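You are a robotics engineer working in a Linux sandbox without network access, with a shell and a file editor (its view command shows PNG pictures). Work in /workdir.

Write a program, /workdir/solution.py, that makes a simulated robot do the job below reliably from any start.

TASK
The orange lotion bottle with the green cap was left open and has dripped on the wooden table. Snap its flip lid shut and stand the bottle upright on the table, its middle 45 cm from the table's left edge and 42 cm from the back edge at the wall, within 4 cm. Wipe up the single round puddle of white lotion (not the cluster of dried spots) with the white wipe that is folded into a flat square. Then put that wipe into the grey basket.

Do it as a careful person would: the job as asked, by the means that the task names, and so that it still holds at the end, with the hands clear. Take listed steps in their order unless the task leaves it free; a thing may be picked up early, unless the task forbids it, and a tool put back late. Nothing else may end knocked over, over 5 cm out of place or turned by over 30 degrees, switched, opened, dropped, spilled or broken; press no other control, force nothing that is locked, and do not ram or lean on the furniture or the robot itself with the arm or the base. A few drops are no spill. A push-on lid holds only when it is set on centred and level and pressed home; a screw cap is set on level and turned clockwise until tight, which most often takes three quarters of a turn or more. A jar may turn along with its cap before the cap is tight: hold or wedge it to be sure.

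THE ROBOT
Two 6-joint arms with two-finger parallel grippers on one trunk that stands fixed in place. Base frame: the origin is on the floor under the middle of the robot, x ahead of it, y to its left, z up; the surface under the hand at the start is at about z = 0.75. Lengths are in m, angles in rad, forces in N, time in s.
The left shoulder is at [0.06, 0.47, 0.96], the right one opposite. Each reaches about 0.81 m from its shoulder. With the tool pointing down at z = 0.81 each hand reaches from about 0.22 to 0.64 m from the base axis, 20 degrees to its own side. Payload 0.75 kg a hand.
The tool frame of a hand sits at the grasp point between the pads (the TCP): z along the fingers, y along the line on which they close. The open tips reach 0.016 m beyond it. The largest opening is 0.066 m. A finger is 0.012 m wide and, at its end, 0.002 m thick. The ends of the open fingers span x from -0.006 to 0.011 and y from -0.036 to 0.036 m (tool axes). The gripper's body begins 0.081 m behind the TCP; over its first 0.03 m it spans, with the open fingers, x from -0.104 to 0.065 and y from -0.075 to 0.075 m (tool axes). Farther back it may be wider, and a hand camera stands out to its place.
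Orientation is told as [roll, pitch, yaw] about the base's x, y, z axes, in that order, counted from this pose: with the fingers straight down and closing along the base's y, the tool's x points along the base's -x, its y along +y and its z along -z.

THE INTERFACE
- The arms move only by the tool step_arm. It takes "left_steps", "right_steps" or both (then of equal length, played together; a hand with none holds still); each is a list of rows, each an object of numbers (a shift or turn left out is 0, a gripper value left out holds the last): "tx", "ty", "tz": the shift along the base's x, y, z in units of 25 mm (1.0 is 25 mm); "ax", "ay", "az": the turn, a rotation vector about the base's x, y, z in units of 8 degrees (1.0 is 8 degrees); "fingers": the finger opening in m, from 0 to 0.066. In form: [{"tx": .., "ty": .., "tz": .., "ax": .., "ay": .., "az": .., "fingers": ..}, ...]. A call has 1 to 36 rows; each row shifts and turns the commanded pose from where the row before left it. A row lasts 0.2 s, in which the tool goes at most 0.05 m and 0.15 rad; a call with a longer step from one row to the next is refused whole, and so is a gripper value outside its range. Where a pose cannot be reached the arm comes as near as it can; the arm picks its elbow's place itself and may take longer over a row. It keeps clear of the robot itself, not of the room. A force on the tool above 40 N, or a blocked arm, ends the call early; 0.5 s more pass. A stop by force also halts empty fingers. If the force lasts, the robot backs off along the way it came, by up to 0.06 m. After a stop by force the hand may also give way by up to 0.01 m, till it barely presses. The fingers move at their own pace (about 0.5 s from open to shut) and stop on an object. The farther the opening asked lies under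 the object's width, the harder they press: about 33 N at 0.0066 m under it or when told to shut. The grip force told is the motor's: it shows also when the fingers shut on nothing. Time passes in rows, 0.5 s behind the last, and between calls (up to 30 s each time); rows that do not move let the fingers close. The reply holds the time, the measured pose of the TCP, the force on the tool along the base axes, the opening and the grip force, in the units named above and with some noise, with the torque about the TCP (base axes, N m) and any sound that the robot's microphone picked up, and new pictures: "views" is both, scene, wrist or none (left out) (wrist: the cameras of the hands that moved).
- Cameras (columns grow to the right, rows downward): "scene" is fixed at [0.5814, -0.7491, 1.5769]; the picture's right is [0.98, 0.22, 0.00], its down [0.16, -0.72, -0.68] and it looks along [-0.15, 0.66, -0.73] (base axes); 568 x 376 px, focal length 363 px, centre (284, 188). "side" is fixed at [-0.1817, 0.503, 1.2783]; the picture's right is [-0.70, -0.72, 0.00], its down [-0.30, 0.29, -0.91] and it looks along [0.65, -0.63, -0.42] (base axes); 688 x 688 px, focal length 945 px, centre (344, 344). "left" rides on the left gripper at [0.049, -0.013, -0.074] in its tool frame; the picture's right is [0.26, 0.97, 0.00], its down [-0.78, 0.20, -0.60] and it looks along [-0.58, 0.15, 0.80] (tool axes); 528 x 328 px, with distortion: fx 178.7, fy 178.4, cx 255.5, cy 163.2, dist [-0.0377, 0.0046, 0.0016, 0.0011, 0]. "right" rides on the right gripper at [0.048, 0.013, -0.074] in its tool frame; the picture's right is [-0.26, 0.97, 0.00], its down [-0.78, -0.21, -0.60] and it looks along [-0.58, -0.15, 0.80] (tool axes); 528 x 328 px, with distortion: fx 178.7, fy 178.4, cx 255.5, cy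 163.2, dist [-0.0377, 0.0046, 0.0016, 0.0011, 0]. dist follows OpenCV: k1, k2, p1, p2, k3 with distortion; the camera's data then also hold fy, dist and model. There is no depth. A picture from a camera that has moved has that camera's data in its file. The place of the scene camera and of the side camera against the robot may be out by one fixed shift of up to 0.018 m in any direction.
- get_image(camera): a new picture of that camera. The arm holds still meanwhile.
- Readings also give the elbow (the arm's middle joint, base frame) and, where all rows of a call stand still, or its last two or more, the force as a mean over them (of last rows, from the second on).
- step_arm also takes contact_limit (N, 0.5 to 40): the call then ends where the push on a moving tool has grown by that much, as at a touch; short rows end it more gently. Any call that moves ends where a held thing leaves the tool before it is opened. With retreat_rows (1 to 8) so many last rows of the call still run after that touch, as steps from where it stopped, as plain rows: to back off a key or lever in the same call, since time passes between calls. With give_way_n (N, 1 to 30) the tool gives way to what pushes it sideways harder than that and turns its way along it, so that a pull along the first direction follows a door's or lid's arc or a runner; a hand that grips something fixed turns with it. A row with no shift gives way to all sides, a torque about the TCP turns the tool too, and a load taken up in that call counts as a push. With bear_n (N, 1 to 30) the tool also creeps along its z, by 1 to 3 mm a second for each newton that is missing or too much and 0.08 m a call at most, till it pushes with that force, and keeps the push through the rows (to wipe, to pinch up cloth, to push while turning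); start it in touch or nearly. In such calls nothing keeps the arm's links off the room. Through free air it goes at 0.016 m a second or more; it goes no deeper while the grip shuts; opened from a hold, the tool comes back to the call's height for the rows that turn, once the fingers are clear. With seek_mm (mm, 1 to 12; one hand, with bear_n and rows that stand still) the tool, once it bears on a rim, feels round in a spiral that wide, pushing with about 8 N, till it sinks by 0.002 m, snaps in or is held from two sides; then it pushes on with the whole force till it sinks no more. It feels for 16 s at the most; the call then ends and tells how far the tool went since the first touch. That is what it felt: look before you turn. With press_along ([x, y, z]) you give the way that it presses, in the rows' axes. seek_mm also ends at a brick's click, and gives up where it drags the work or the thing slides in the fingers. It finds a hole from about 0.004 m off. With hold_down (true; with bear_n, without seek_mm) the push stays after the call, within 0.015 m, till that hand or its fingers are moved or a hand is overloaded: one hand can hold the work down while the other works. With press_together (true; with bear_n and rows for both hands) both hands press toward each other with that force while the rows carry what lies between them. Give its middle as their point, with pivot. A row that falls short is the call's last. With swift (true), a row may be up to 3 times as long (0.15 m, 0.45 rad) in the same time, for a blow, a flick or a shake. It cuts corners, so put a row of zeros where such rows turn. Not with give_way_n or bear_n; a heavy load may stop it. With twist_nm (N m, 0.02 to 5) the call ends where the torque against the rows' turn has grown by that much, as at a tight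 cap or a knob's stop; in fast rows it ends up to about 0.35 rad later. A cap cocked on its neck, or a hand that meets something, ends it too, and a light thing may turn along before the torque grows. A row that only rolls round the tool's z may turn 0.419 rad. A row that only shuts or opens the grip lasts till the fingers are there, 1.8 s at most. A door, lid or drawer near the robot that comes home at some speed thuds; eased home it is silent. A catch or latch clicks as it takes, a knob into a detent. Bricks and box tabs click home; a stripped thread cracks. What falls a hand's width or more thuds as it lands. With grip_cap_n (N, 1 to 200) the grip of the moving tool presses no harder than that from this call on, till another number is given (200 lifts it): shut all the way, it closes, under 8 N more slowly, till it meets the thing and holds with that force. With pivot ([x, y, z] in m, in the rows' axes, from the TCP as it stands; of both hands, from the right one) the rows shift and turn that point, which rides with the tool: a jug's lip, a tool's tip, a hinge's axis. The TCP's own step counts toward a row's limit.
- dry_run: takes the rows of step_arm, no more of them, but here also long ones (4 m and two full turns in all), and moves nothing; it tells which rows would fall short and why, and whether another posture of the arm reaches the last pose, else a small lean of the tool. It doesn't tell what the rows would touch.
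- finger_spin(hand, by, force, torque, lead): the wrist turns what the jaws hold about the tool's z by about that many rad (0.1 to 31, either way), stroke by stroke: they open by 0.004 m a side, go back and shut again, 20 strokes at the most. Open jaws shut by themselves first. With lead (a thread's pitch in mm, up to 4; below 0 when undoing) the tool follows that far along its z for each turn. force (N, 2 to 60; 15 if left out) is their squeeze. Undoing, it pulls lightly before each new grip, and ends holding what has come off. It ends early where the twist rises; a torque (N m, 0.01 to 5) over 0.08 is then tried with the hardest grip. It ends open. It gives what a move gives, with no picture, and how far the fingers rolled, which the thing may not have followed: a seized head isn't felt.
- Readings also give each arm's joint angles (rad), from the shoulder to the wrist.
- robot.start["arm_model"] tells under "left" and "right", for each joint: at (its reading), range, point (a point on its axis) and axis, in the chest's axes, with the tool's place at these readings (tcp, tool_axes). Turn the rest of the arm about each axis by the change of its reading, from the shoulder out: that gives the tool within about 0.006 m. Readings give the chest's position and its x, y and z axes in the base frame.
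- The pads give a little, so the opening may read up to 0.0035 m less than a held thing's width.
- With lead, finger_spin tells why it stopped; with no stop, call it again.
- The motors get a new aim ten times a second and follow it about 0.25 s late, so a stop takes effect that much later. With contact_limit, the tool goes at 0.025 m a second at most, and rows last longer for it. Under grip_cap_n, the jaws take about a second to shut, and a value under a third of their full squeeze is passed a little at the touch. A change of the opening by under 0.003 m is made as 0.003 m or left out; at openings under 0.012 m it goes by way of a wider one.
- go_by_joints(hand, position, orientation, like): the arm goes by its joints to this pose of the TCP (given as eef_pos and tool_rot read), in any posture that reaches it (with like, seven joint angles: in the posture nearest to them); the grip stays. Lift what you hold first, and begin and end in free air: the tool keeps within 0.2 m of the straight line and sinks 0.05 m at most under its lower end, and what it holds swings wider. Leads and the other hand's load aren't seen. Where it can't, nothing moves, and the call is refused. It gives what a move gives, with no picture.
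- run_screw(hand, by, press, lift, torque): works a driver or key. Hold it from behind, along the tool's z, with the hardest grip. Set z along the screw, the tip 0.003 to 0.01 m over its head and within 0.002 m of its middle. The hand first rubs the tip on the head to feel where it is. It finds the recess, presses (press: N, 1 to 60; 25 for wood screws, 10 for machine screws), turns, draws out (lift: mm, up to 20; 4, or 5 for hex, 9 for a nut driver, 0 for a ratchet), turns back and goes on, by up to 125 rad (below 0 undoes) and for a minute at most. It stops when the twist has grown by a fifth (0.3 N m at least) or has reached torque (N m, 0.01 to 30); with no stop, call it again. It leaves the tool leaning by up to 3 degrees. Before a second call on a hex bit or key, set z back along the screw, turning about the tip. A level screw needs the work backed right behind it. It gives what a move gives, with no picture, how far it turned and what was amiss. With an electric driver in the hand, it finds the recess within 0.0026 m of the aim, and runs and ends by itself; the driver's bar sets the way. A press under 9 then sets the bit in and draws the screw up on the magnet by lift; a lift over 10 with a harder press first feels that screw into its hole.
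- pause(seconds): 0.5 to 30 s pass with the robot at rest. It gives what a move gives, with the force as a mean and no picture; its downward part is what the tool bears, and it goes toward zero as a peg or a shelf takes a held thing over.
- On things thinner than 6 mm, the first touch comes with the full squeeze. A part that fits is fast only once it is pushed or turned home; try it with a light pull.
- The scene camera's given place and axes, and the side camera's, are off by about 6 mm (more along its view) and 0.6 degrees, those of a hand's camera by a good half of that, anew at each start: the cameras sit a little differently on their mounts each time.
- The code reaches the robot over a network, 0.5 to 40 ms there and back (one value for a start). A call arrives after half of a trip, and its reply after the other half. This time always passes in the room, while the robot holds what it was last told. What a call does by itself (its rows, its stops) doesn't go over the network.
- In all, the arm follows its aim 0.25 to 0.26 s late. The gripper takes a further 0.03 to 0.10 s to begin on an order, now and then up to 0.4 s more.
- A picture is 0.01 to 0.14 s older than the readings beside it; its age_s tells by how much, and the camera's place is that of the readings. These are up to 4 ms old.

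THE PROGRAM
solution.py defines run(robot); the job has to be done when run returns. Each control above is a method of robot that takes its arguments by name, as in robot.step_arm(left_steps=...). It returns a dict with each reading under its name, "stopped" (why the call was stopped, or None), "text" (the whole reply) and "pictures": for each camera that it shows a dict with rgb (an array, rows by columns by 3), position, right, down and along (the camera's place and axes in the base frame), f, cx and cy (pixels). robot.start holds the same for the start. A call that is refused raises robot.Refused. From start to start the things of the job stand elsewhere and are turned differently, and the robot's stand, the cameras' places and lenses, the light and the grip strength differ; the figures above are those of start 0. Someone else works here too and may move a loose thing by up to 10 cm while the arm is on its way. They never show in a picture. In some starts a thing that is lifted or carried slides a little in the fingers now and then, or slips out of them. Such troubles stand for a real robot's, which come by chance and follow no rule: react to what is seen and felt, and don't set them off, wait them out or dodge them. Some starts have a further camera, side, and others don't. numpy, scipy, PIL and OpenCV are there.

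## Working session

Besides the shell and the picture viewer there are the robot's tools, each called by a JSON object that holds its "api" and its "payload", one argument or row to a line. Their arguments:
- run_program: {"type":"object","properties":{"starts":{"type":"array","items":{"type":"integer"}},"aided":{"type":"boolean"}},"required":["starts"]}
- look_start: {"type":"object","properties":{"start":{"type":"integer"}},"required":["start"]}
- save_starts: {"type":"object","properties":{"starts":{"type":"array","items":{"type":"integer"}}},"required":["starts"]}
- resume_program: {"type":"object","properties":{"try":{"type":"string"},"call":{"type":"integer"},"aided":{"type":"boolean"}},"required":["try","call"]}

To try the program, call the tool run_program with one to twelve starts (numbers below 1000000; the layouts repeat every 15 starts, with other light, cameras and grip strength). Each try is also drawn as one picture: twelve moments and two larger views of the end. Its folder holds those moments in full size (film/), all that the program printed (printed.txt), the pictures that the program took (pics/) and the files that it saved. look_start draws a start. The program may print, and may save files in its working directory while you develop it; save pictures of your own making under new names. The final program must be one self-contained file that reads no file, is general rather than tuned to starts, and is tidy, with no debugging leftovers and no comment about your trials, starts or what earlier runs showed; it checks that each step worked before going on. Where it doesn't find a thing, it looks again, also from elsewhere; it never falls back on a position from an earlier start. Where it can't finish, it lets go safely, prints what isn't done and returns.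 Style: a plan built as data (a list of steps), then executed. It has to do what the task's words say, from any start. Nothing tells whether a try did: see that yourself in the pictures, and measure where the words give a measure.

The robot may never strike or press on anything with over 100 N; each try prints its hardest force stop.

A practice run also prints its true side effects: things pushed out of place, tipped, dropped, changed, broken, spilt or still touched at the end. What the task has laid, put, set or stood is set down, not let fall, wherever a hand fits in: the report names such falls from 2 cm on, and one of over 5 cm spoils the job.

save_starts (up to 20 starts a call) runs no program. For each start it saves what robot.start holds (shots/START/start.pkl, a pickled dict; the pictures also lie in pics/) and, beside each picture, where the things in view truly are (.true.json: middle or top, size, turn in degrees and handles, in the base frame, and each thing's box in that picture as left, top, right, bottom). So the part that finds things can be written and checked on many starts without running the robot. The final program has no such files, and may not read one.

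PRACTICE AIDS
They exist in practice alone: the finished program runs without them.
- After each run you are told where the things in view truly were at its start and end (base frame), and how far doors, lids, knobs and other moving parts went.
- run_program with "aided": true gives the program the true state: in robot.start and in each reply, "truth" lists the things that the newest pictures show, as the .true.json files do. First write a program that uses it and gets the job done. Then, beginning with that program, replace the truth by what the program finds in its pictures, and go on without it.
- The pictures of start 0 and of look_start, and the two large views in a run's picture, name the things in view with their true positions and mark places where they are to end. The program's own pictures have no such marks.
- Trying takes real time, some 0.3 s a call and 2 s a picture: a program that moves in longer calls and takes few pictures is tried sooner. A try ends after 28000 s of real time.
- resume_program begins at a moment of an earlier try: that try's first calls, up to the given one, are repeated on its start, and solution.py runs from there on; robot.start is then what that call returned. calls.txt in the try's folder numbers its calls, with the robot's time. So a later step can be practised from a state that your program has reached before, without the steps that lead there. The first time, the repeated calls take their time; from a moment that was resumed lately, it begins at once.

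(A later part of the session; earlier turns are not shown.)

```bash
cd /workdir/dev; cat p2_find.py p2b_find.py
```

```text
# ---------------------------------------------------------------- finding the bottle

def oval(z, long, short):
    angles = np.linspace(0, 2 * np.pi, 20, endpoint=False)
    return np.c_[long * np.cos(angles), short * np.sin(angles), np.full(20, z)]


# The bottle's own axes: x along its broad side, y toward the hinge, z up from its foot.
BODY = np.vstack([oval(0.0, 0.025, 0.013), oval(0.006, 0.0275, 0.0155),
                  oval(0.110, 0.027, 0.0145)])
CAP = np.vstack([oval(0.110, 0.027, 0.014), oval(0.127, 0.023, 0.0135)])
LID = np.vstack([oval(0.127, 0.022, 0.014), oval(0.133, 0.021, 0.013)])
HINGE = np.array([0.0, 0.014, 0.127])
LID_OPEN = np.radians(100)


@dataclass
class Bottle:
    foot: np.ndarray
    yaw: float
    lid: float          # how far the lid stands open
    match: float = 0.0  # share of the outline seen in the right colours, less that in wrong ones

    def point(self, along, behind, up):
        return self.foot + turn(UP * self.yaw) @ [along, behind, up]

    def parts(self):
        lid = (LID - HINGE) @ turn([-self.lid, 0, 0]).T + HINGE
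        return [part @ turn(UP * self.yaw).T + self.foot for part in (BODY, CAP, lid)]


def bottle_colours(picture):
    """How much each pixel speaks for (1) or against (-1) the orange body and the green cap."""
    orange = np.clip((picture.red - 0.53) / 0.08, -1, 1)
    green = np.clip((0.01 - picture.red) / 0.08, -1, 1)
    dull = np.clip((95 - picture.rgb.max(-1).astype(np.float32)) / 25, 0, 1)
    dull *= np.clip((0.6 - picture.yellow) / 0.15, 0, 1)
    pale = np.clip((picture.light - 1) / 0.33, 0, 1) * np.clip((picture.red + 0.12) / 0.06, 0, 1)
    return (np.maximum(orange, dull - 1).astype(np.float32),
            np.maximum(np.minimum(green, 1 - 1.7 * pale), 1.1 * dull - 1).astype(np.float32))


class BottleView:
    """The part of a picture round the bottle, resampled for drawing outlines into it."""

    SIZE, SPAN = 160, 0.22

    def __init__(self, picture, colours, centre):
        self.place, way = picture.place, centre - picture.place
        self.axes = Rotation.align_vectors([way], [UP])[0].as_matrix()
        self.zoom = self.SIZE / self.SPAN * np.linalg.norm(way)
        rows, columns = (np.mgrid[:self.SIZE, :self.SIZE] - self.SIZE / 2) / self.zoom
        points = self.place + np.stack([columns, rows, np.ones_like(rows)], -1) @ self.axes.T
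        self.orange, self.green = (picture.sample(layer, points) for layer in colours)

    def cover(self, points):
        local = (points - self.place) @ self.axes
        pixels = local[:, :2] / np.maximum(local[:, 2:], 0.01) * self.zoom + self.SIZE / 2
        mask = np.zeros((self.SIZE, self.SIZE), np.uint8)
        cv2.fillConvexPoly(mask, cv2.convexHull((16 * pixels).astype(np.int32)), 1, shift=4)
        return mask > 0

    def weigh(self, parts):
        """The evidence under the outline, and how much there is to see of it."""
        body, top = self.cover(parts[0]), self.cover(parts[1]) | self.cover(parts[2])
        values = np.r_[self.orange[body & ~top], self.green[top]]
        return values.sum(), np.abs(values).sum()


def fit_bottle(pictures, guess, any_yaw=False, free_lid=False):
    """The standing bottle near a guess whose outline fits the pictures best."""
    views = [BottleView(p, bottle_colours(p), guess.point(0, 0, 0.075)) for p in pictures]
    views = [view for view in views if (view.orange > 0.5).sum() + (view.green > 0.5).sum() > 50]

    def bottle(v):
        return Bottle(guess.foot + 0.005 * np.r_[v[:2], 0], wrap(guess.yaw + 0.2 * v[2]),
                      np.clip(guess.lid + 0.2 * v[3], 0, 2.6) if free_lid else guess.lid)

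    def weigh(v):
        parts = bottle(v).parts()
        return np.sum([view.weigh(parts) for view in views] or [(0, 0)], 0)

    def improve(v, calls):
        simplex = np.vstack([v, v + np.eye(len(v))])
        return minimize(lambda v: -weigh(v)[0], v, method="Nelder-Mead", options={
            "initial_simplex": simplex, "maxfev": calls, "xatol": 0.04, "fatol": 5})

    turns = np.arange(6) * np.pi / 3 / 0.2 if any_yaw else [0.0]
    tries = [improve(np.r_[0, 0, t, [0] * free_lid].astype(float), 50) for t in turns]
    best = improve(min(tries, key=lambda result: result.fun).x, 120).x
    found, (score, seen) = bottle(best), weigh(best)
    found.match = score / max(seen, 1500)
    return found


def find_bottle(pictures, lid):
    """The standing bottle anywhere on the table, or None."""
    grid = TopView((0.2, -0.4), (0.85, 0.55), 0.006).points
    score = 0
    for picture in pictures:
        orange, green = bottle_colours(picture)
        body = np.mean([picture.sample(orange, grid + z * UP)
                        for z in (0.01, 0.03, 0.05, 0.07, 0.09)], 0)
        score += np.maximum(body, -0.3) + 0.5 * np.maximum(
            picture.sample(green, grid + 0.12 * UP), -0.3) * (body > -0.5)
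    score = cv2.GaussianBlur(score, (0, 0), 1)
    guess = Bottle(grid[np.unravel_index(score.argmax(), score.shape)], 0.0, lid)
    found = fit_bottle(pictures, guess, any_yaw=True)
    return found if found.match > 0.5 else None


# ---------------------------------------------------------------- finding the other things

BASKET_HALF = np.array([0.1755, 0.132])
BASKET_RIM = TABLE + 0.077
BASKET_FLOOR = TABLE + 0.006
WIPE_SIDE = 0.075


@dataclass
class Box:
    """Something that stands on the table and has to be kept clear of."""
    centre: np.ndarray
    yaw: float
    half: np.ndarray
    top: float

    def outside(self, points):
        """How far points lie outside its outline, seen from above; negative within it."""
        beyond = np.abs(((points - self.centre) @ turn(UP * self.yaw))[..., :2]) - self.half
        return np.linalg.norm(np.maximum(beyond, 0), axis=-1) + np.minimum(beyond.max(-1), 0)

    def clearance(self, points):
        return float(np.maximum(self.outside(points), points[..., 2] - self.top).min())

    def hides(self, points, eye):
        rise = (eye - points) * (self.top - points[..., 2:]) / (eye[2] - points[..., 2:])
        return np.any([self.outside(points + part * rise) < 0 for part in (0.1, 0.5, 1)], 0)


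@dataclass
class Patch:
    """Something white that lies flat on the wood."""
    points: np.ndarray
    area: float
    sides: np.ndarray   # of the smallest rectangle round it, the shorter one first
    witnesses: int      # how many hand cameras' pictures show it white with wood all round

    @property
    def centre(self):
        return self.points.mean(0)

    @property
    def fill(self):
        return self.area / (self.sides[0] * self.sides[1])


def vote(pictures, points, yes, no, screen=None):
    """The share of the views that say yes at points, the sharper views weighing more."""
    ayes = noes = 0
    for picture in pictures:
        weight = picture.sharpness(points)
        if screen:
            weight *= ~screen.hides(points, picture.place)
        ayes = ayes + weight * picture.sample(yes(picture), points)
        noes = noes + weight * picture.sample(no(picture), points)
    return ayes / (ayes + noes + 100)


def fit_edge(along, across):
    """Slope and offset of the line that most samples lie on, or None if few of them do."""
    if len(along) < 20:
        return None
    lines = [np.polyfit(along[[i, j]], across[[i, j]], 1)
             for i in range(0, len(along), 4) for j in range(i + 12, len(along), 4)]
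    near = max((np.abs(np.polyval(line, along) - across) < 0.005 for line in lines), key=np.sum)
    return np.polyfit(along[near], across[near], 1) if near.mean() > 0.35 else None


def find_goal(pictures):
    """The place at the given distances from the table's left and back edges, or None."""
    view = TopView((0.2, -0.3), (1.3, 0.9), 0.003)
    wood = vote(pictures, view.points, lambda p: p.wood, lambda p: p.lit & (p.wood == 0)) > 0.5
    labels = ndimage.label(ndimage.binary_opening(wood, iterations=2))[0]
    if not labels.any():
        return None
    table = labels == np.bincount(labels[labels > 0]).argmax()
    x, y = view.points[:, 0, 0], view.points[0, :, 1]
    leftmost = np.where(table, y, -np.inf).max(1) + view.cell / 2
    hindmost = np.where(table, x[:, None], -np.inf).max(0) + view.cell / 2
    rows = np.isfinite(leftmost)
    left = fit_edge(x[rows], leftmost[rows])
    if left is None:
        return None
    columns = np.isfinite(hindmost) & (y > np.polyval(left, 0.8) - 0.55)
    back = fit_edge(y[columns], hindmost[columns])
    if back is None or abs(left[0] + back[0]) > 0.08:
        return None
    offsets = [left[1] - FROM_LEFT * np.hypot(1, left[0]), back[1] - FROM_BACK * np.hypot(1, back[0])]
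    return np.r_[np.linalg.solve([[-left[0], 1], [1, -back[0]]], offsets), TABLE]


def find_basket(pictures):
    """The basket: the place where its rim hides the wood from all cameras. Or None."""
    view = TopView((0.1, -0.75), (1.1, 0.35), 0.005, BASKET_RIM - 0.005)
    wood = np.minimum(sum(p.sample(p.wood, view.points) for p in pictures), 1)
    offsets = TopView((-0.25, -0.25), (0.251, 0.251), view.cell).points
    best = (0.0, None)
    for yaw in np.radians(np.arange(0, 180, 3)):
        outside = Box(np.zeros(3), yaw, BASKET_HALF - 0.02, 0).outside(offsets) - 0.02
        border, inner = (outside > 0) & (outside < 0.015), (outside < 0) & (outside > -0.06)
        score = cv2.filter2D(wood, -1, border / border.sum() - 2.0 * inner / inner.sum(),
                             borderType=cv2.BORDER_CONSTANT)
        if score.max() > best[0]:
            centre = view.points[np.unravel_index(score.argmax(), score.shape)]
            best = (score.max(), Box(at_height(centre, TABLE), yaw, BASKET_HALF, BASKET_RIM))
    return best[1] if best[0] > 0.3 else None


def basket_has_moved(pictures, basket):
    """Whether a camera sees wood where the basket's rim should hide it."""
    points = TopView(basket.centre[:2] - 0.22, basket.centre[:2] + 0.22, 0.005, BASKET_RIM).points
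    inside = points[basket.outside(points) < -0.02]
    return max(picture.sample(picture.wood, inside).mean() for picture in pictures) > 0.03


def bare_floor(pictures, basket):
    """Places on the basket's floor, and how far each is from the walls and from what lies in it."""
    view = TopView(basket.centre[:2] - 0.22, basket.centre[:2] + 0.22, 0.005, BASKET_FLOOR + 0.008)

    def filled(picture):
        return (picture.light > 1.25) | (picture.yellow < -0.05)

    taken = vote(pictures, view.points, filled, lambda p: p.lit & ~filled(p)) > 0.4
    taken = ndimage.binary_closing(taken, iterations=3)
    room = ndimage.distance_transform_edt(~taken & (basket.outside(view.points) < -0.025))
    return view.points[room > 0], room[room > 0] * view.cell


def find_patches(pictures, basket):
    """The white patches on the wood outside the basket."""
    view = TopView((0.16, -0.75), (0.85, 0.5), 0.002, TABLE + 0.002)
    white = vote(pictures, view.points, lambda p: p.pale, lambda p: p.wood, basket) > 0.5
    labels, count = ndimage.label(ndimage.binary_fill_holes(ndimage.binary_opening(white)))
    patches = []
    for label in range(1, count + 1):
        inside = labels == label
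        points, beyond = view.points[inside], ndimage.distance_transform_edt(~inside) * view.cell
        ring = view.points[(beyond > 0.005) & (beyond < 0.011)]
        witnesses = sum(p.sample(p.pale, points).mean() > 0.7 and p.sample(p.wood, ring).mean() > 0.7
                        for p in pictures if p.camera in HANDS)
        sides = np.sort(cv2.minAreaRect(points[:, :2].astype(np.float32))[1]) + view.cell
        patches.append(Patch(points, len(points) * view.cell ** 2, sides, witnesses))
    return patches


def pick_wipe(patches):
    """The patch that is a square of the folded wipe's size, or None."""
    def oddness(patch):
        return np.abs(patch.sides / WIPE_SIDE - 1).max() + 2 * (1 - patch.fill)

    return min((patch for patch in patches if oddness(patch) < 0.55), key=oddness, default=None)


def pick_puddle(patches, wipe):
    """The round patch that lies by itself, not in a cluster, or None."""
    others = [patch for patch in patches if patch is not wipe]

    def company(patch):
        return sum(gap(other.centre, patch.centre) < 0.11 and other.area > 5e-5
                   for other in others if other is not patch)

    rounds = [patch for patch in others if 0.0008 < patch.area < 0.007 and company(patch) < 2
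              and patch.sides[0] > 0.6 * patch.sides[1] and 0.68 < patch.fill < 0.9]
    return min(rounds, key=lambda patch: (company(patch), -patch.area), default=None)


def find_lotion(pictures, puddle):
    """The places round the puddle where all of the pictures show lotion on the wood."""
    view = TopView(puddle.centre[:2] - 0.06, puddle.centre[:2] + 0.06, 0.0015)
    milky = [(p.light > 0.8) & (p.yellow < 0.62 * np.median(p.yellow[p.wood > 0]))
             for p in pictures]
    seen = [ndimage.binary_dilation(picture.sample(layer, view.points) > 0.5)
            for picture, layer in zip(pictures, milky)]
    return view.points[ndimage.binary_erosion(np.all(seen, 0))]
```

```bash
cd /workdir/dev; cat p3_rig.py
```

```text
# ---------------------------------------------------------------- moving

ROW_KEYS = ("tx", "ty", "tz", "ax", "ay", "az")
ROW_UNITS = np.array([0.025] * 3 + [np.radians(8)] * 3)
CLEAR = 0.98    # a TCP at this height is above all that stands on the table
HIGH = 1.02     # and from this height the arm may swing by its joints
STILL = [{"tx": 0.0}]


def rows_for(shift, spin=(0, 0, 0), count=1):
    """At least count equal rows that add up to a shift and a turn."""
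    count = int(np.ceil(max(np.linalg.norm(shift) / 0.048, np.linalg.norm(spin) / 0.145, count)))
    return [dict(zip(ROW_KEYS, (np.r_[shift, spin] / ROW_UNITS / count).tolist()))
            for _ in range(count)]


class Rig:
    """The robot, moved by true poses and with the joints' friction allowed for."""

    def __init__(self, robot):
        self.robot, self.reply = robot, robot.start
        self.arms = {hand: Arm(robot.start, hand) for hand in HANDS}
        self.calibration = Calibration(self.arms, robot.start)
        self.heard = ""

    def place(self, hand):
        return self.arms[hand].pose()[0]

    def axes(self, hand):
        return self.arms[hand].pose()[1]

    def opening(self, hand):
        return self.reply[hand + "_gripper_width"]

    def pictures(self, reply):
        return [self.calibration.correct(
                    Picture(name, data, self.arms[name].read(reply) if name in HANDS else None))
                for name, data in reply["pictures"].items() if name in HANDS + ("scene",)]

    def take_in(self, hand, reply):
        """Notes the readings of a reply. Gives whether the call ran to its end."""
        self.reply = reply
        for arm in self.arms.values():
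            arm.joints = arm.read(reply)
        self.heard += "".join(line for line in reply["text"].splitlines() if "heard" in line)
        if reply["stopped"] or "out of reach" in reply["text"]:
            self.arms[hand].lead = np.zeros(6)
            return False
        return True

    def play(self, hand, rows, **options):
        """Plays rows of any number. Gives whether all of them ran."""
        calls = (self.robot.step_arm(**{hand + "_steps": rows[first:first + 36]}, **options)
                 for first in range(0, len(rows), 36))
        return all(self.take_in(hand, reply) for reply in calls)

    def swing(self, hand, joints):
        """Goes by the joints to a posture, in free air."""
        arm = self.arms[hand]
        place, axes = arm.chain(joints)[:2]
        like = np.array(self.reply[hand + "_joint angles"], float)
        like[arm.used] = joints
        orientation = Rotation.from_matrix(axes @ DOWN).as_euler("xyz")
        self.take_in(hand, self.robot.go_by_joints(
            hand=hand, position=place.tolist(), orientation=orientation.tolist(),
            like=like.tolist()))
        arm.lead = np.clip(joints - arm.joints, -JOINT_PLAY, JOINT_PLAY)

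    def look(self, hand, scene=False):
        """A picture of a hand's camera, and one of the scene camera if asked for."""
        self.play(hand, STILL, views="both" if scene else "wrist")
        found = {picture.camera: picture for picture in self.pictures(self.reply)}
        return [found[hand], found["scene"]] if scene else [found[hand]]

    def look_scene(self):
        return self.pictures(self.robot.get_image(camera="scene"))

    def grip(self, hand, opening, **options):
        self.play(hand, [{"fingers": float(opening)}], **options)
        return self.opening(hand)

    def track(self, hand, poses, stride=0.035, swing=0.12, joints=None):
        """The readings along straight moves through poses, or None where there is no way."""
        arm, track = self.arms[hand], []
        joints = arm.joints if joints is None else joints
        for pose in between([arm.pose(joints)] + list(poses), stride, swing):
            joints = arm.solve(*pose, joints)
            if joints is None:
                return None
            track.append(joints)
        return track

    def move(self, hand, poses, stride=0.035, **options):
        """Goes through poses. Each joint is led by its play, so that friction leaves no lag."""
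        arm, track = self.arms[hand], self.track(hand, poses, stride)
        if track is None:
            raise Trouble(f"the {hand} hand cannot reach {np.round(poses[-1][0], 2)}")
        joints, lead, rows = arm.joints, arm.lead, []
        before = arm.chain(joints + lead)
        for goal in track:
            lead = np.clip(lead + 8 * (goal - joints), -JOINT_PLAY, JOINT_PLAY)
            joints, after = goal, arm.chain(goal + lead)
            rows += rows_for(after[0] - before[0], turn_between(before[1], after[1]))
            before = after
        if not self.play(hand, rows, **options):
            return False
        arm.lead = np.clip(joints + lead - arm.joints, -JOINT_PLAY, JOINT_PLAY)
        return True

    def go(self, hand, place, axes=None, via=(), stride=0.035, within=0.003, tries=4):
        """Goes to a pose in free air, and corrects till the TCP is within that distance."""
        axes = self.axes(hand) if axes is None else axes
        poses = list(via) + [(place, axes)]
        for _ in range(tries):
            if not self.move(hand, poses, stride):
                raise Trouble(f"the {hand} hand was stopped on its way")
            slant = np.linalg.norm(turn_between(self.axes(hand), axes))
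            if np.linalg.norm(self.place(hand) - place) < within and slant < 6 * within:
                break
            poses, stride = poses[-1:], min(stride, 0.01)

    def travel(self, hand, place, axes, within=0.01):
        """Goes to a pose by way of the clear height."""
        here, here_axes = self.arms[hand].pose()
        via = [(at_height(point, CLEAR), turned) for point, turned
               in ((here, here_axes), (place, axes)) if point[2] < CLEAR - 0.01]
        self.go(hand, place, axes, via, within=within)

    def withdraw(self, hand):
        """Backs away along the fingers, then rises to where the arm may swing."""
        place, axes = self.arms[hand].pose()
        if place[2] < CLEAR:
            back = place - (0.06 if place[2] < 0.86 else 0.0) * axes[:, 2]
            self.go(hand, at_height(back, HIGH), via=[(back, axes)], stride=0.02, within=0.02)

    def fly(self, hand, place, axes):
        """Goes to a high pose with the wrist bent down, from any posture."""
        self.withdraw(hand)
        arm = self.arms[hand]
        if arm.joints[4] > 0.3:
            self.move(hand, [(place, axes)])
        else:
            self.swing(hand, arm.posture(place, axes))
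```

```bash
cd /workdir/dev; cat p4_job.py
```

```text
# ---------------------------------------------------------------- choosing a way

PLATFORM = Box(np.array([-0.14, 0.0, 0.0]), 0.0, np.array([0.3, 1.0]), TABLE + 0.07)


def hand_outline(opening):
    """Points on the outside of a gripper, in its tool axes."""
    fingers = [(x * (0.008 + 0.25 * back), y * (opening / 2 + 0.003 + 0.35 * back), TIP - back)
               for back, x, y in product(np.linspace(0, 0.097, 8), (-1, 1), (-1, 1))]
    body = product(np.linspace(-0.104, 0.065, 7), np.linspace(-0.075, 0.075, 7), (-0.081, -0.111))
    return np.array(fingers + list(body))


def strain(arm, track, outline, obstacles):
    """0 for a way that is clear and easy for the arm, 1 or more for one not to be taken."""
    if track is None:
        return np.inf
    joints = np.array(track)
    points = np.array([place + outline @ axes.T for place, axes in map(arm.pose, track)])
    clearance = min(obstacle.clearance(points) for obstacle in obstacles)
    leeway = np.minimum(joints - arm.limits[0], arm.limits[1] - joints).min()
    return max(0.0, 1 - clearance / 0.015, 1 - leeway / 0.1,
               (max(map(arm.stretch, track)) - 0.51) / 0.07,
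               (0.26 - np.abs(joints[:, 4]).min()) / 0.2)


def easiest(options, purpose):
    """Of (strain, choice) pairs, the first choice with hardly any strain, else the best one."""
    least, best = 1.0, None
    for cost, choice in options:
        if cost < least:
            least, best = cost, choice
        if least < 0.1:
            break
    if best is None:
        raise Trouble(f"there is no clear way to {purpose}")
    return best


# ---------------------------------------------------------------- the steps of the job

# (x, y, z) of the TCP, and yaw and tilt of the fingers in degrees
PARKED = {LEFT: ((0.30, 0.42, 1.03), -10, 0), RIGHT: ((0.28, -0.36, 1.03), 25, 0)}
LOOKOUTS = {
    RIGHT: [((0.30, -0.10, 1.00), 45, 0), ((0.33, -0.15, 0.99), 80, 45),
            ((0.44, -0.22, 1.05), 0, 0), ((0.30, -0.22, 0.98), 10, 15), PARKED[RIGHT]],
    LEFT: [((0.34, 0.26, 1.00), -45, 25), ((0.40, 0.27, 0.99), -80, 50),
           ((0.42, 0.20, 1.03), -80, 0), ((0.54, 0.36, 1.04), 0, 10),
           ((0.38, 0.32, 1.05), 0, 0), PARKED[LEFT]],
}

GRIP_HEIGHT = 0.085     # the bottle is held this far above its foot
LIFT = 0.02             # and carried this far above the table
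STAND_OFF = 0.07        # the hand waits this far back before it closes in on the bottle
WORK_SPOT = np.array([0.33, 0.04, TABLE])   # both hands reach a bottle here with ease
WORK_YAW = np.radians(-100)
THUMB = np.array([0.007, 0.0, TIP])         # the edge of the shut fingers that pushes the lid
# The thumb's way over the lid, as (behind the bottle's middle, above its foot)
SWEEP = [(0.032, 0.144), (0.020, 0.144), (0.008, 0.144), (-0.002, 0.141), (-0.008, 0.140)]
PAD = np.array([0.002, 0.0, TIP])           # the middle of the finger ends
PINCH = 0.05            # opening with which the wipe is gathered
HOVER = 0.11            # height from which the wipe is looked at
LANE = 0.016            # distance between two strokes of the wipe


def pose_of(entry):
    place, yaw, tilt = entry
    return np.array(place), aim(np.radians(yaw), np.radians(tilt))


def yaw_of(axes):
    return wrap(bearing(axes[:, 1]) - np.pi / 2)


def tilt_of(axes):
    return float(np.arccos(-axes[2, 2]))


class Job:
    """What is known of the table, and the steps. A step that goes wrong raises Trouble."""

    def __init__(self, robot):
        self.rig = Rig(robot)
        self.overview = self.rig.pictures(robot.start)
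        self.goal = self.basket = self.bottle = self.wipe = self.puddle = self.lotion = None
        self.rounds = {hand: 0 for hand in HANDS}
        self.bottle_lost = False
        self.bottle_turn = 0.0  # yaw of the held bottle less that of the hand
        self.wipe_spot = None   # where the wipe was last let go or lost

    # -------- looking

    def look_round(self, hand):
        """Pictures from a hand's lookouts. Each further round looks from somewhere else."""
        shift = 0.025 * heading(2.4 * self.rounds[hand]) * bool(self.rounds[hand])
        self.rounds[hand] += 1
        pictures = []
        for place, axes in map(pose_of, LOOKOUTS[hand]):
            self.rig.fly(hand, place + shift, axes)
            pictures += self.rig.look(hand)
        return pictures

    def survey(self):
        calibration = self.rig.calibration
        earlier = [] if self.rounds[LEFT] else self.overview
        self.overview = earlier + self.look_round(RIGHT) + self.look_round(LEFT)
        self.overview += self.rig.look_scene()
        calibration.learn(self.overview)
        self.goal = find_goal(calibration.pictures)
        self.bottle = find_bottle(self.overview, LID_OPEN)
        self.basket = find_basket(self.overview)
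        if self.basket:
            patches = find_patches(self.overview, self.basket)
            self.wipe = pick_wipe(patches)
            self.puddle = pick_puddle(patches, self.wipe)

    def check_survey(self):
        if min(self.rig.calibration.matched(hand) for hand in HANDS) < 3:
            raise Trouble("too few pictures agree on where the hands are")
        things = {"table's edges": self.goal, "bottle": self.bottle, "basket": self.basket,
                  "folded wipe": self.wipe, "puddle": self.puddle}
        missing = [name for name, thing in things.items() if thing is None]
        if missing:
            raise Trouble("not found: " + ", ".join(missing))
        self.lotion = self.puddle.points

    def park(self, hand):
        self.rig.fly(hand, *pose_of(PARKED[hand]))

    # -------- the bottle

    def holds_bottle(self):
        return 0.018 < self.rig.opening(LEFT) < 0.045 and self.rig.reply["left_grip_force"] > 4

    def seek_bottle(self):
        found = find_bottle(self.look_round(LEFT) + self.rig.look_scene(), self.bottle.lid)
        if found is None:
            raise Trouble("the bottle is not to be seen standing on the table")
        self.bottle, self.bottle_lost = found, False

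    def sight_bottle(self):
        """Looks at the bottle from the left hand, and makes sure that it is where it was."""
        found = fit_bottle(self.rig.look(LEFT, scene=True), self.bottle)
        if (found.match < 0.5 or gap(found.foot, self.bottle.foot) > 0.015
                or abs(wrap(found.yaw - self.bottle.yaw)) > 0.35):
            raise Trouble("the bottle is no longer where it was")
        self.bottle = found

    def grasps(self):
        """Ways to take the bottle by its flat sides, from under the lid."""
        arm, grip = self.rig.arms[LEFT], self.bottle.point(0, 0, GRIP_HEIGHT)
        outward = bearing(grip - arm.shoulder)
        sides = sorted(self.bottle.yaw + np.array([0, np.pi]), key=lambda a: abs(wrap(a - outward)))
        for skew, tilt, side in product((0, 15, -15, 30, -30), (60, 50, 70, 42), sides):
            axes = aim(side + np.radians(skew), np.radians(tilt))
            ready = grip - STAND_OFF * axes[:, 2]
            joints = arm.posture(at_height(ready, HIGH), axes, -1)
            if joints is not None:
                track = self.rig.track(LEFT, [(ready, axes), (grip, axes)], joints=joints)
                cost = strain(arm, track, hand_outline(OPEN), [self.basket, PLATFORM])
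                yield cost + abs(skew) / 100, (axes, joints)

    def take_bottle(self):
        rig = self.rig
        if self.holds_bottle():
            return
        rig.withdraw(LEFT)
        if rig.opening(LEFT) < OPEN - 0.003:
            rig.grip(LEFT, OPEN)
        if self.bottle_lost:
            self.seek_bottle()
        self.bottle_lost = True
        axes, joints = easiest(self.grasps(), "take the bottle")
        rig.swing(LEFT, joints)
        for back, within in ((STAND_OFF, 0.003), (0.045, 0.004), (0.02, 0.004), (0.0, 0.002)):
            place = self.bottle.point(0, 0, GRIP_HEIGHT) - back * axes[:, 2]
            rig.go(LEFT, place, axes, stride=0.035 if back == STAND_OFF else 0.01, within=within)
            if back > 0.04:
                self.sight_bottle()
        rig.grip(LEFT, 0.0, grip_cap_n=15)
        if not self.holds_bottle():
            raise Trouble("the fingers did not close on the bottle")
        self.bottle_turn = np.pi * round(wrap(self.bottle.yaw - yaw_of(axes)) / np.pi)

    def carries(self, stands):
        """Ways to bring the held bottle to one of the (foot, yaw of the hand) given."""
        arm = self.rig.arms[LEFT]
        place, axes = arm.pose()
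        held = Bottle(-GRIP_HEIGHT * UP, yaw_of(axes), 0.0).parts()[0] @ axes
        outline = np.vstack([hand_outline(0.05), held])
        start = at_height(place, TABLE + GRIP_HEIGHT + LIFT)
        for detour, (foot, yaw) in product((0.0, 0.07), stands):
            end, end_axes = foot + (GRIP_HEIGHT + LIFT) * UP, aim(yaw, tilt_of(axes))
            halfway = ((start + end) / 2 + [0, detour, 0],
                       turn(turn_between(axes, end_axes) / 2) @ axes)
            poses = [(start, axes), halfway, (end, end_axes), (end - LIFT * UP, end_axes)]
            track = self.rig.track(LEFT, poses, stride=0.02)
            yield strain(arm, track, outline, [self.basket, PLATFORM]), poses

    def carry_bottle(self, stands):
        """Brings the held bottle low over the table to a stand and sets it down, still held."""
        rig = self.rig
        lifted, halfway, over, (down, axes) = easiest(self.carries(stands), "carry the bottle")
        rig.go(LEFT, *lifted, stride=0.006, within=0.005)
        rig.go(LEFT, *over, via=[halfway], stride=0.015)
        rig.go(LEFT, down + 0.006 * UP, axes, stride=0.004)
        rig.go(LEFT, down - 0.001 * UP, axes, stride=0.003, within=0.002, tries=2)
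        if not self.holds_bottle():
            raise Trouble("the bottle slipped out of the fingers")
        self.bottle = Bottle(at_height(rig.place(LEFT), TABLE),
                             wrap(yaw_of(rig.axes(LEFT)) + self.bottle_turn), self.bottle.lid)

    def work_stands(self):
        """Clear places near the work spot, the nearest first."""
        spots = TopView(WORK_SPOT[:2] - 0.03, WORK_SPOT[:2] + 0.13, 0.015).points.reshape(-1, 3)
        soiled = np.vstack([self.wipe.points[::7], self.puddle.points[::7]])
        spots = [spot for spot in spots if np.linalg.norm(soiled - spot, axis=1).min() > 0.05
                 and self.basket.outside(spot) > 0.06]
        return [(spot, WORK_YAW) for spot in sorted(spots, key=lambda s: gap(s, WORK_SPOT))[:12]]

    def snap_lid(self):
        """The left hand holds the bottle on the table; the right folds the lid over and presses."""
        rig = self.rig
        if not self.holds_bottle():
            self.take_bottle()
            self.carry_bottle(self.work_stands())
        toward = yaw_of(rig.axes(LEFT)) + np.pi
        axes = aim(toward, np.radians(45))

        def thumb_at(behind, up):
            return self.bottle.point(0, behind, up) - axes @ THUMB

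        rig.grip(RIGHT, 0.0)
        rig.travel(RIGHT, thumb_at(0.02, 0.165) - 0.04 * heading(toward), axes)
        pictures = rig.look(RIGHT)
        rig.go(RIGHT, thumb_at(0.045, 0.145), axes, stride=0.01, within=0.002)
        self.bottle = fit_bottle(pictures + rig.look(RIGHT), self.bottle)
        rig.heard = ""
        for behind, up in SWEEP:
            rig.go(RIGHT, thumb_at(behind, up), axes, stride=0.005, tries=2)
        for _ in range(10):
            up = (rig.place(RIGHT) + rig.axes(RIGHT) @ THUMB)[2] - TABLE
            if "click" in rig.heard or not rig.move(RIGHT, [(thumb_at(behind, up - 0.003), axes)]):
                break
        rig.go(RIGHT, rig.place(RIGHT) + 0.03 * UP, axes, within=0.01)

    def check_lid(self):
        rig, bottle = self.rig, self.bottle
        toward = yaw_of(rig.axes(LEFT)) + np.pi
        above = bottle.point(0, 0, 0.17) - 0.06 * heading(toward), rig.axes(RIGHT)
        rig.go(RIGHT, bottle.point(0, 0, 0.135) - 0.065 * heading(toward),
               aim(toward, np.radians(65)), via=[above], within=0.01)
        seen = fit_bottle(rig.look(RIGHT), Bottle(bottle.foot, bottle.yaw, 0.1), free_lid=True)
        self.park(RIGHT)
        if seen.lid > np.radians(25 if "click" in rig.heard else 3):
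            raise Trouble("the lid has not snapped shut")
        bottle.lid = 0.0

    def goal_stands(self):
        """Stands at the goal, and a little off it on the side away from the basket."""
        outward = bearing(self.goal - self.rig.arms[LEFT].shoulder)
        away = max(map(heading, np.arange(12) * np.pi / 6),
                   key=lambda way: self.basket.outside(self.goal + 0.01 * way))
        return [(self.goal + shift * away, outward + np.radians(swerve))
                for shift, swerve in product((0.0, 0.012), (-20, -35, 0, -50, 20))]

    def stand_bottle(self):
        rig = self.rig
        self.take_bottle()
        self.carry_bottle(self.goal_stands())
        rig.grip(LEFT, 0.055)
        rig.go(LEFT, rig.place(LEFT) - STAND_OFF * rig.axes(LEFT)[:, 2], stride=0.01, within=0.01)

    def check_bottle(self):
        self.sight_bottle()
        if gap(self.bottle.foot, self.goal) > 0.022:
            raise Trouble("the bottle stands off its place")
        self.park(LEFT)

    # -------- the wipe

    def obstacles(self):
        bottle = Box(self.bottle.foot, self.bottle.yaw, np.array([0.03, 0.018]), TABLE + 0.135)
        return [bottle, PLATFORM]

    def wiping_axes(self, spots, opening, purpose):
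        """Axes, near to straight down, with which the right hand can touch these spots in turn."""
        arm = self.rig.arms[RIGHT]
        outward = bearing(np.mean(spots, 0) - arm.shoulder)

        def options():
            for tilt, swerve in product((8, 16, 25, 35, 45), (-10, 15, -35, 40, -60)):
                axes = aim(outward + np.radians(swerve), np.radians(tilt))
                poses = [(spot - axes @ PAD, axes) for spot in [spots[0] + HOVER * UP] + spots]
                yield strain(arm, self.rig.track(RIGHT, poses), hand_outline(opening),
                             self.obstacles() + [self.basket]) + tilt / 300, axes

        return easiest(options(), purpose)

    def holds_wipe(self):
        return 0.0006 < self.rig.opening(RIGHT) < 0.012

    def sight_wipe(self, pictures):
        """Finds the wipe anew. Gives how far it lies from where it was."""
        found = pick_wipe(find_patches(pictures, self.basket))
        if found is None:
            raise Trouble("the wipe is not to be seen")
        moved, self.wipe = gap(found.centre, self.wipe.centre), found
        return moved

    def take_wipe(self):
        """Presses the open fingers on the wipe and gathers a fold between them."""
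        rig = self.rig
        if self.holds_wipe():
            return
        rig.withdraw(RIGHT)
        rig.grip(RIGHT, PINCH)
        for _ in range(3):
            spot = at_height(self.wipe.centre, TABLE)
            axes = self.wiping_axes([spot], PINCH, "take the wipe")
            rig.go(RIGHT, spot + HOVER * UP - axes @ PAD, axes, within=0.01)
            if self.sight_wipe(rig.look(RIGHT, scene=True)) < 0.015:
                break
        place = at_height(self.wipe.centre, TABLE) - axes @ PAD
        rig.go(RIGHT, place + 0.045 * UP, axes)
        rig.go(RIGHT, place + 0.012 * UP, axes, stride=0.01, within=0.002)
        rig.play(RIGHT, STILL * 8, bear_n=4)
        rig.play(RIGHT, [{"fingers": 0.0}] * 3, bear_n=4)
        rig.go(RIGHT, place + 0.07 * UP, axes, stride=0.01, within=0.015)

    def check_wipe(self):
        if not self.holds_wipe():
            raise Trouble("the wipe is not in the fingers")

    def rub(self, points):
        """Strokes to the right and back, lane by lane, over these points of the table."""
        rig, low, high = self.rig, points.min(0), points.max(0)
        inset = min(0.006, (high[0] - low[0]) / 2)
        lanes = np.linspace(low[0] + inset, high[0] - inset, 2 + int((high[0] - low[0]) / LANE) // 2 * 2)
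        ends = [high[1] + 0.025, low[1] - 0.025]
        path = [np.array([x, y, TABLE]) for number, x in enumerate(lanes)
                for y in (ends if number % 2 == 0 else ends[::-1])]
        axes = self.wiping_axes(path, 0.0, "reach the puddle")
        rig.go(RIGHT, path[0] + 0.06 * UP - axes @ PAD, axes, within=0.01)
        rig.go(RIGHT, path[0] + 0.012 * UP - axes @ PAD, axes, stride=0.01, tries=2)
        rig.play(RIGHT, STILL * 5, bear_n=3)
        for start, end in zip(path[::2], path[1::2]):
            pad = rig.place(RIGHT) + rig.axes(RIGHT) @ PAD
            rows = rows_for(at_height(start - pad, 0), count=2)
            rig.play(RIGHT, rows + rows_for(end - start, count=gap(start, end) / 0.01), bear_n=3)
            self.check_wipe()
        rig.go(RIGHT, rig.place(RIGHT) + 0.06 * UP, axes, stride=0.01, within=0.015)

    def wipe_puddle(self):
        """The first pass takes up the lotion, the second the film that is left."""
        self.take_wipe()
        self.check_wipe()
        for _ in range(2):
            self.rub(self.lotion)

    def check_puddle(self):
        """Looks at the puddle's place from both sides, past the wipe that hangs in the fingers."""
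        pictures = []
        for yaw, offset in (45, [-0.035, -0.135, 0.14]), (10, [0.02, 0.145, 0.14]):
            place = at_height(self.puddle.centre, TABLE) + turn(UP * np.radians(yaw)) @ offset
            self.rig.go(RIGHT, place, aim(np.radians(yaw), np.radians(8)), within=0.015)
            pictures += self.rig.look(RIGHT)
        left = find_lotion(pictures, self.puddle)
        if len(left) > 4:
            self.lotion = left
            raise Trouble("there is still lotion on the table")

    def drops(self, pictures):
        """Poses in which the wipe touches the basket's bare floor, the roomiest first."""
        arm = self.rig.arms[RIGHT]
        spots, room = bare_floor(pictures, self.basket)
        reach = np.linalg.norm((spots - arm.shoulder)[:, :2], axis=1)
        order = np.argsort(0.25 * np.maximum(reach - 0.52, 0) - np.minimum(room, 0.05))
        outline = hand_outline(0.04)
        for spot, tilt, swerve in product(spots[order[:400:16]], (10, 20), (0, -30, 30)):
            axes = aim(bearing(spot - arm.shoulder) + np.radians(swerve), np.radians(tilt))
            place = at_height(spot, BASKET_FLOOR + 0.012) - axes @ PAD
            points = place + outline @ axes.T
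            if self.basket.outside(points[points[:, 2] < BASKET_RIM + 0.012]).max() < -0.025:
                track = self.rig.track(RIGHT, [(at_height(place, 0.92), axes), (place, axes)])
                yield strain(arm, track, outline, self.obstacles()), (place, axes)

    def bin_wipe(self):
        rig = self.rig
        self.take_wipe()
        self.check_wipe()
        place, axes = easiest(self.drops(self.overview), "reach into the basket")
        rig.go(RIGHT, at_height(place, 0.92), axes,
               via=[(at_height(rig.place(RIGHT), 0.92), rig.axes(RIGHT))], within=0.005)
        rig.look(RIGHT, scene=True)
        rig.go(RIGHT, place + 0.025 * UP, axes, stride=0.015, within=0.005)
        rig.go(RIGHT, place, axes, stride=0.008, tries=2)
        rig.look(RIGHT)
        rig.grip(RIGHT, 0.04)
        self.wipe_spot = place
        rig.go(RIGHT, at_height(place, 0.92), axes, stride=0.012, within=0.015)

    def check_basket(self):
        self.rig.look(RIGHT, scene=True)
        self.rig.go(RIGHT, at_height(self.wipe_spot, 1.0), within=0.02)
        self.rig.look(RIGHT, scene=True)

    def clear_hands(self):
        for hand in HANDS:
            self.park(hand)

    def check_hands(self):
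        if min(self.rig.place(hand)[2] for hand in HANDS) < CLEAR:
            raise Trouble("a hand is still low over the table")

    # -------- when something goes wrong

    def recover(self):
        """Takes the hands that hold nothing out of the way."""
        if not self.holds_wipe():
            self.park(RIGHT)
        if not self.holds_bottle():
            self.rig.withdraw(LEFT)

    def let_go(self):
        """Sets down what is held, and takes the hands away."""
        self.recover()


# ---------------------------------------------------------------- the plan

@dataclass
class Step:
    what: str
    do: Callable
    check: Callable
    tries: int


PLAN = [
    Step("look the table over", Job.survey, Job.check_survey, tries=3),
    Step("snap the bottle's lid shut", Job.snap_lid, Job.check_lid, tries=5),
    Step("stand the bottle at its place", Job.stand_bottle, Job.check_bottle, tries=5),
    Step("pick up the folded wipe", Job.take_wipe, Job.check_wipe, tries=5),
    Step("wipe up the puddle", Job.wipe_puddle, Job.check_puddle, tries=3),
    Step("put the wipe into the basket", Job.bin_wipe, Job.check_basket, tries=4),
    Step("take the hands away", Job.clear_hands, Job.check_hands, tries=2),
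]


def attempt(job, what, *actions):
    """Runs actions on the job. Gives whether all of them went well."""
    try:
        for action in actions:
            action(job)
    except (Trouble, job.rig.robot.Refused) as trouble:
        print(f"{what}: {trouble}")
        return False
    return True


def carry_out(job, step):
    for _ in range(step.tries):
        if attempt(job, step.what, step.do, step.check):
            return True
        attempt(job, "getting clear", Job.recover)
    return False


def run(robot):
    job = Job(robot)
    for number, step in enumerate(PLAN):
        if not carry_out(job, step):
            attempt(job, "letting go", Job.let_go)
            print("Not done: " + "; ".join(rest.what for rest in PLAN[number:]))
            return
    print("All steps are done.")
```

```bash
cd /workdir/dev; cat dbg.py dbg2.py su.sh mk.sh mkd.sh sh.py rl.py m3.py m4.py; ls ../runs | tail -20; nproc; free -g
```

```text
# ---- development only
import pickle, time as _time
np.set_printoptions(precision=4,suppress=True,linewidth=200)
class Tap:
    def __init__(s,robot):
        s.r=robot; s.start=robot.start; s.Refused=robot.Refused; s.log=[dict(robot.start)]; s.truth={}; s.f=open('dbg.txt','w'); s.rig=None; s.upd(robot.start)
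    def upd(s,rep):
        for t in (rep.get('truth') or []): s.truth[t['name']]=t
    def note(s,*a):
        s.f.write(' '.join(map(str,a))+'\n'); s.f.flush()
    def __getattr__(s,name):
        def call(**kw):
            rep=getattr(s.r,name)(**kw); s.upd(rep); d=dict(rep); d['kw']=kw; s.log.append(d)
            h='left' if 'left_steps' in kw else 'right' if 'right_steps' in kw else kw.get('hand')
            if h and s.rig:
                a=s.rig.arms[h]; p,R=a.pose(a.read(rep)); d['errors']=s.rig.calibration.errors.copy()
                extra=[t for t in rep['text'].split('\n') if not t.startswith(('left_','right_','chest','time','stops so','left joints','right joints'))]
                s.note(len(s.log)-1,h[0],f"t={rep['time_s']:.0f} n={len(kw.get(h+'_steps',[]))}",(p*1000).round(1),'tilt %.1f yaw %.1f roll %.1f'%(np.degrees(np.arccos(-R[2,2])),np.degrees(bearing(R[:,1]))-90,np.degrees(np.arcsin(R[2,1]))),'q',np.degrees(a.read(rep)[3:]).round(0),'F',rep[h+'_ft_force'],'w',rep[h+'_gripper_width'],rep[h+'_grip_force'],{k:v for k,v in kw.items() if 'steps' not in k and k not in('like','position','orientation','hand')} or '',extra or '')
            else: s.note(len(s.log)-1,name,kw)
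            return rep
        return call
    def save(s): pickle.dump(s.log,open('log.pkl','wb'))
_run=run; _Job=Job; _print=print
def run(robot):
    global print
    tap=Tap(robot); made=[]
    def tr():
        out=[]
        for n in('hand lotion bottle','folded wet wipe','plastic basket'):
            t=tap.truth.get(n)
            if t: out+= [n.split()[-1],t['centre'],t.get('yaw',''),t.get('tilt',t.get('top_z'))]
        if 'hand lotion flip lid' in tap.truth: out+=['lid',tap.truth['hand lotion flip lid']['now']]
        return out
    note=tap.note; last=[None]
    def note2(*a):
        now=tr()
        if isinstance(a[0],int) and now!=last[0]: last[0]=now; note(*a,'##',*now)
        else: note(*a)
    tap.note=note2
    def print(*a): tap.note('!!!!',*a); _print(f'[{len(tap.log)}]',*a)
    init=_Job.__init__
    def init2(s,r): init(s,r); tap.rig=s.rig; made.append(s)
    _Job.__init__=init2
    def show(v):
        if isinstance(v,Bottle): return f'Bottle({v.foot[:2]} yaw {np.degrees(v.yaw):.0f} lid {np.degrees(v.lid):.0f} m {v.match:.2f})'
        if isinstance(v,Box): return f'Box({v.centre[:2]} {np.degrees(v.yaw):.0f})'
        if isinstance(v,Patch): return f'Patch({v.centre[:2]} {np.round(v.sides,3)} {v.fill:.2f})'
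        if isinstance(v,np.ndarray) and v.ndim==2: return f'{len(v)} pts'
        return str(v)
    G=globals()
    for n in('fit_bottle','find_goal','find_basket','pick_wipe','pick_puddle','find_lotion','find_bunched_wipe','wipe_in_fingers'):
        if n in G:
            def w(*a,_f=G[n],_n=n,**k):
                r=_f(*a,**k); tap.note('   ->',_n,show(r)); return r
            G[n]=w
    _e=easiest
    def e2(options,purpose):
        seen=[]; t=_time.process_time()
        def g():
            for o in options: seen.append(round(float(o[0]),2)); yield o
        try: return _e(g(),purpose)
        finally: tap.note('   -> easiest',purpose,len(seen),min(seen,default=None),seen[:12],'%.1fs'%(_time.process_time()-t))
    G['easiest']=e2
    _a=attempt
    def a2(job,what,*x): tap.note('====',what); return _a(job,what,*x)
    G['attempt']=a2
    try: _run(tap)
    finally:
        tap.save(); c=made[0].rig.calibration; tap.note('cal',[c.matched(h) for h in HANDS],'calls',len(tap.log),'t',tap.log[-1].get('time_s'))
#!/bin/bash
# short summary of runs: su.sh 012
for d in /workdir/runs/$1*; do echo "## $d"; grep -v "^[0-9]* [lr] \|get_image\|^====" $d/dbg.txt | sed 's/   -> //; s/easiest //; s/ \[[0-9., inf]*\] [0-9.]*s$//; s/fit_bottle Bottle//; s/find_//; s/pick_//; s/Patch//' | tr '\n' ';' | cut -c1-1500; echo; grep -o "^[0-9]* [lr] .*\(stopped\|out of reach\|thud\|left the\|leaves\)[^#]*" $d/dbg.txt | sed 's/ tilt.*\[["'"'"']/ /' | cut -c1-200 | head -8; done
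#!/bin/bash
cd /workdir/dev; cat "$@" > ../solution.py; python -m py_compile ../solution.py && echo built
#!/bin/bash
cd /workdir/dev; ./mk.sh p1_core.py p2_find.py p2b_find.py p3_rig.py p4_job.py dbg.py dbg2.py
from lib import *
import sys
run=sorted(glob.glob(f'/workdir/runs/{sys.argv[1]}*'))[0]; L=rlog(run); a=int(sys.argv[2]); b=int(sys.argv[3]) if len(sys.argv)>3 else 9999; cams=sys.argv[4].split(',') if len(sys.argv)>4 else None
ims=[];lab=[]
for i,r in enumerate(L):
    if a<=i<=b:
        for n,c in (r.get('pictures') or {}).items():
            if n!='side' and (cams is None or n in cams) or (cams and n in cams):
                im=c['rgb']; ims.append(cv2.resize(im,(528,328)) if n!='scene' else im[24:352,20:548]); lab.append(f'{i} {n}')
print(len(ims)); grid(ims[:16],3 if len(ims)<=12 else 4,'../view/a.png',lab)
# rebuilds pictures of a logged run, with the calibration the run had
from lib import *
import sys
for f in('p1_core.py','p2_find.py','p2b_find.py'):
    if os.path.exists('/workdir/dev/'+f): exec(open('/workdir/dev/'+f).read())
np.set_printoptions(precision=4,suppress=True,linewidth=200)
class Run:
    def __init__(s,name):
        s.dir=sorted(glob.glob(f'/workdir/runs/{name}*'))[0]; s.L=rlog(s.dir); st=s.L[0]
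        s.arms={h:Arm(st,h) for h in HANDS}; s.cal=Calibration(s.arms,st)
        e=[r['errors'] for r in s.L if 'errors' in r]
        if e: s.cal.errors=e[-1]
        for h,a in s.arms.items(): a.offsets=s.cal.part(s.cal.errors,h)[:6]
    def pics(s,idx,cams=HANDS+('scene',)):
        out=[]
        for i in idx:
            if i>=len(s.L): break
            r=s.L[i]
            for n,d in (r.get('pictures') or {}).items():
                if n in cams:
                    p=s.cal.correct(Picture(n,d,s.arms[n].read(r) if n in HANDS else None)); p.i=i; out.append(p)
        return out
def zoom(p,P,r=0.08,size=360,layer=None):
    uv=p.pixels(np.array(P,float)); k=p.lens[0,0]*r/((np.asarray(P)-p.place)@p.axes[:,2]); s=size/(2*abs(k))
    M=np.array([[s,0,size/2-s*uv[0]],[0,s,size/2-s*uv[1]]])
    return cv2.warpAffine(p.rgb if layer is None else layer,M,(size,size),flags=cv2.INTER_LINEAR),(lambda q:np.asarray(q)@M[:,:2].T+M[:,2])
from rl import *
import time
ims=[];lab=[]
for name in sys.argv[1:]:
    s=int(name.split('start')[1]); R=Run(name); T=truth(s%15); P=R.pics(range(24)); t=time.time()
    ty=T['wooden table']['top'][1]; g=find_goal(P); B=find_basket(P); pa=find_patches(P,B); w=pick_wipe(pa); pu=pick_puddle(pa,w)
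    print(name,'goal',None if g is None else (g-[0.58,ty+0.17,0.75])[:2].round(3),'basket',(B.centre-T['plastic basket']['centre'])[:2].round(3),round((np.degrees(B.yaw)-T['plastic basket']['yaw'])%180-90),
      'wipe',w and ((w.centre-T['folded wet wipe']['centre'])[:2].round(3),np.round(w.sides,3),round(w.fill,2)),'pud',pu and ((pu.centre-[0,ty,0])[:2].round(3),np.round(pu.sides,3),round(pu.fill,2)),round(time.time()-t,1))
    print('     others',[((p.centre-[0,ty,0])[:2].round(2).tolist(),round(p.area*1e4,1),round(float(p.fill),2)) for p in pa if p is not w and p is not pu and p.area>2e-4])
    V=TopView((0.15,-0.75),(1.05,0.6),0.003)
    ww=np.array([p.sample(p.lit,V.points)*p.sharpness(V.points)**2 for p in P]); rgb=np.array([np.dstack([p.sample(p.rgb[...,k],V.points) for k in range(3)]) for p in P])
    im=((rgb*ww[...,None]).sum(0)/np.maximum(ww.sum(0),1e-6)[...,None]).astype(np.uint8)
    im[np.abs(B.outside(V.points))<0.002]=(0,255,0)
    for p in pa:
        uv=np.rint(V.pixels(p.points)).astype(int); im[uv[:,1],uv[:,0]]=(0,255,255) if p is w else (255,255,0) if p is pu else (255,0,0)
    pts,room=bare_floor(P,B); uv=np.rint(V.pixels(pts[room>0.03])).astype(int); im[uv[:,1],uv[:,0]]=(0,0,255)
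    if g is not None: cv2.circle(im,tuple(np.rint(V.pixels(g)).astype(int).tolist()),4,(255,0,255),-1)
    ims.append(im[::-1,::-1]); lab.append(name)
grid(ims,4,'../view/a.png',lab)
from rl import *
for name in sys.argv[1:]:
    R=Run(name); P=R.pics(range(24)); B=find_basket(P); pa=find_patches(P,B); w=pick_wipe(pa)
    points = TopView(B.centre[:2] - 0.22, B.centre[:2] + 0.22, 0.005, BASKET_RIM).points; inside = points[B.outside(points) < -0.02]
    print(name,'moved %.3f'%max(p.sample(p.wood,inside).mean() for p in P),len(pa),[(p.centre[:2].round(2).tolist(),round(p.area*1e4),round(float(p.fill),2),int(p.witnesses)) for p in pa if 6e-4<p.area<0.009])
    pu=min(pa,key=lambda p:gap(p.centre,w.centre+[-0.06,-0.137,0]))
    idx=[i for i,r in enumerate(R.L) if i>60 and r.get('kw',{}).get('views')=='wrist' and 'right_steps' in r['kw'] and 0.87<r['right_eef_pos'][2]<0.92 and 0.01>r['right_gripper_width']>0.0003]
    if name[:3]=='012': print('    lotion',[len(find_lotion(R.pics(idx[k:k+2]),pu)) for k in range(0,len(idx),2)])
005_start9
006_start13
006_start16
006_start8
006_start9
007_start9
008_start9
009_start13
009_start9
010_start0
010_start10
010_start3
010_start5
011_start3
012_start0
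012_start1
012_start10
012_start4
012_start5
012_start7
2
               total        used        free      shared  buff/cache   available
Mem:               3           0           3           0           0           3
Swap:              0           0           0
```

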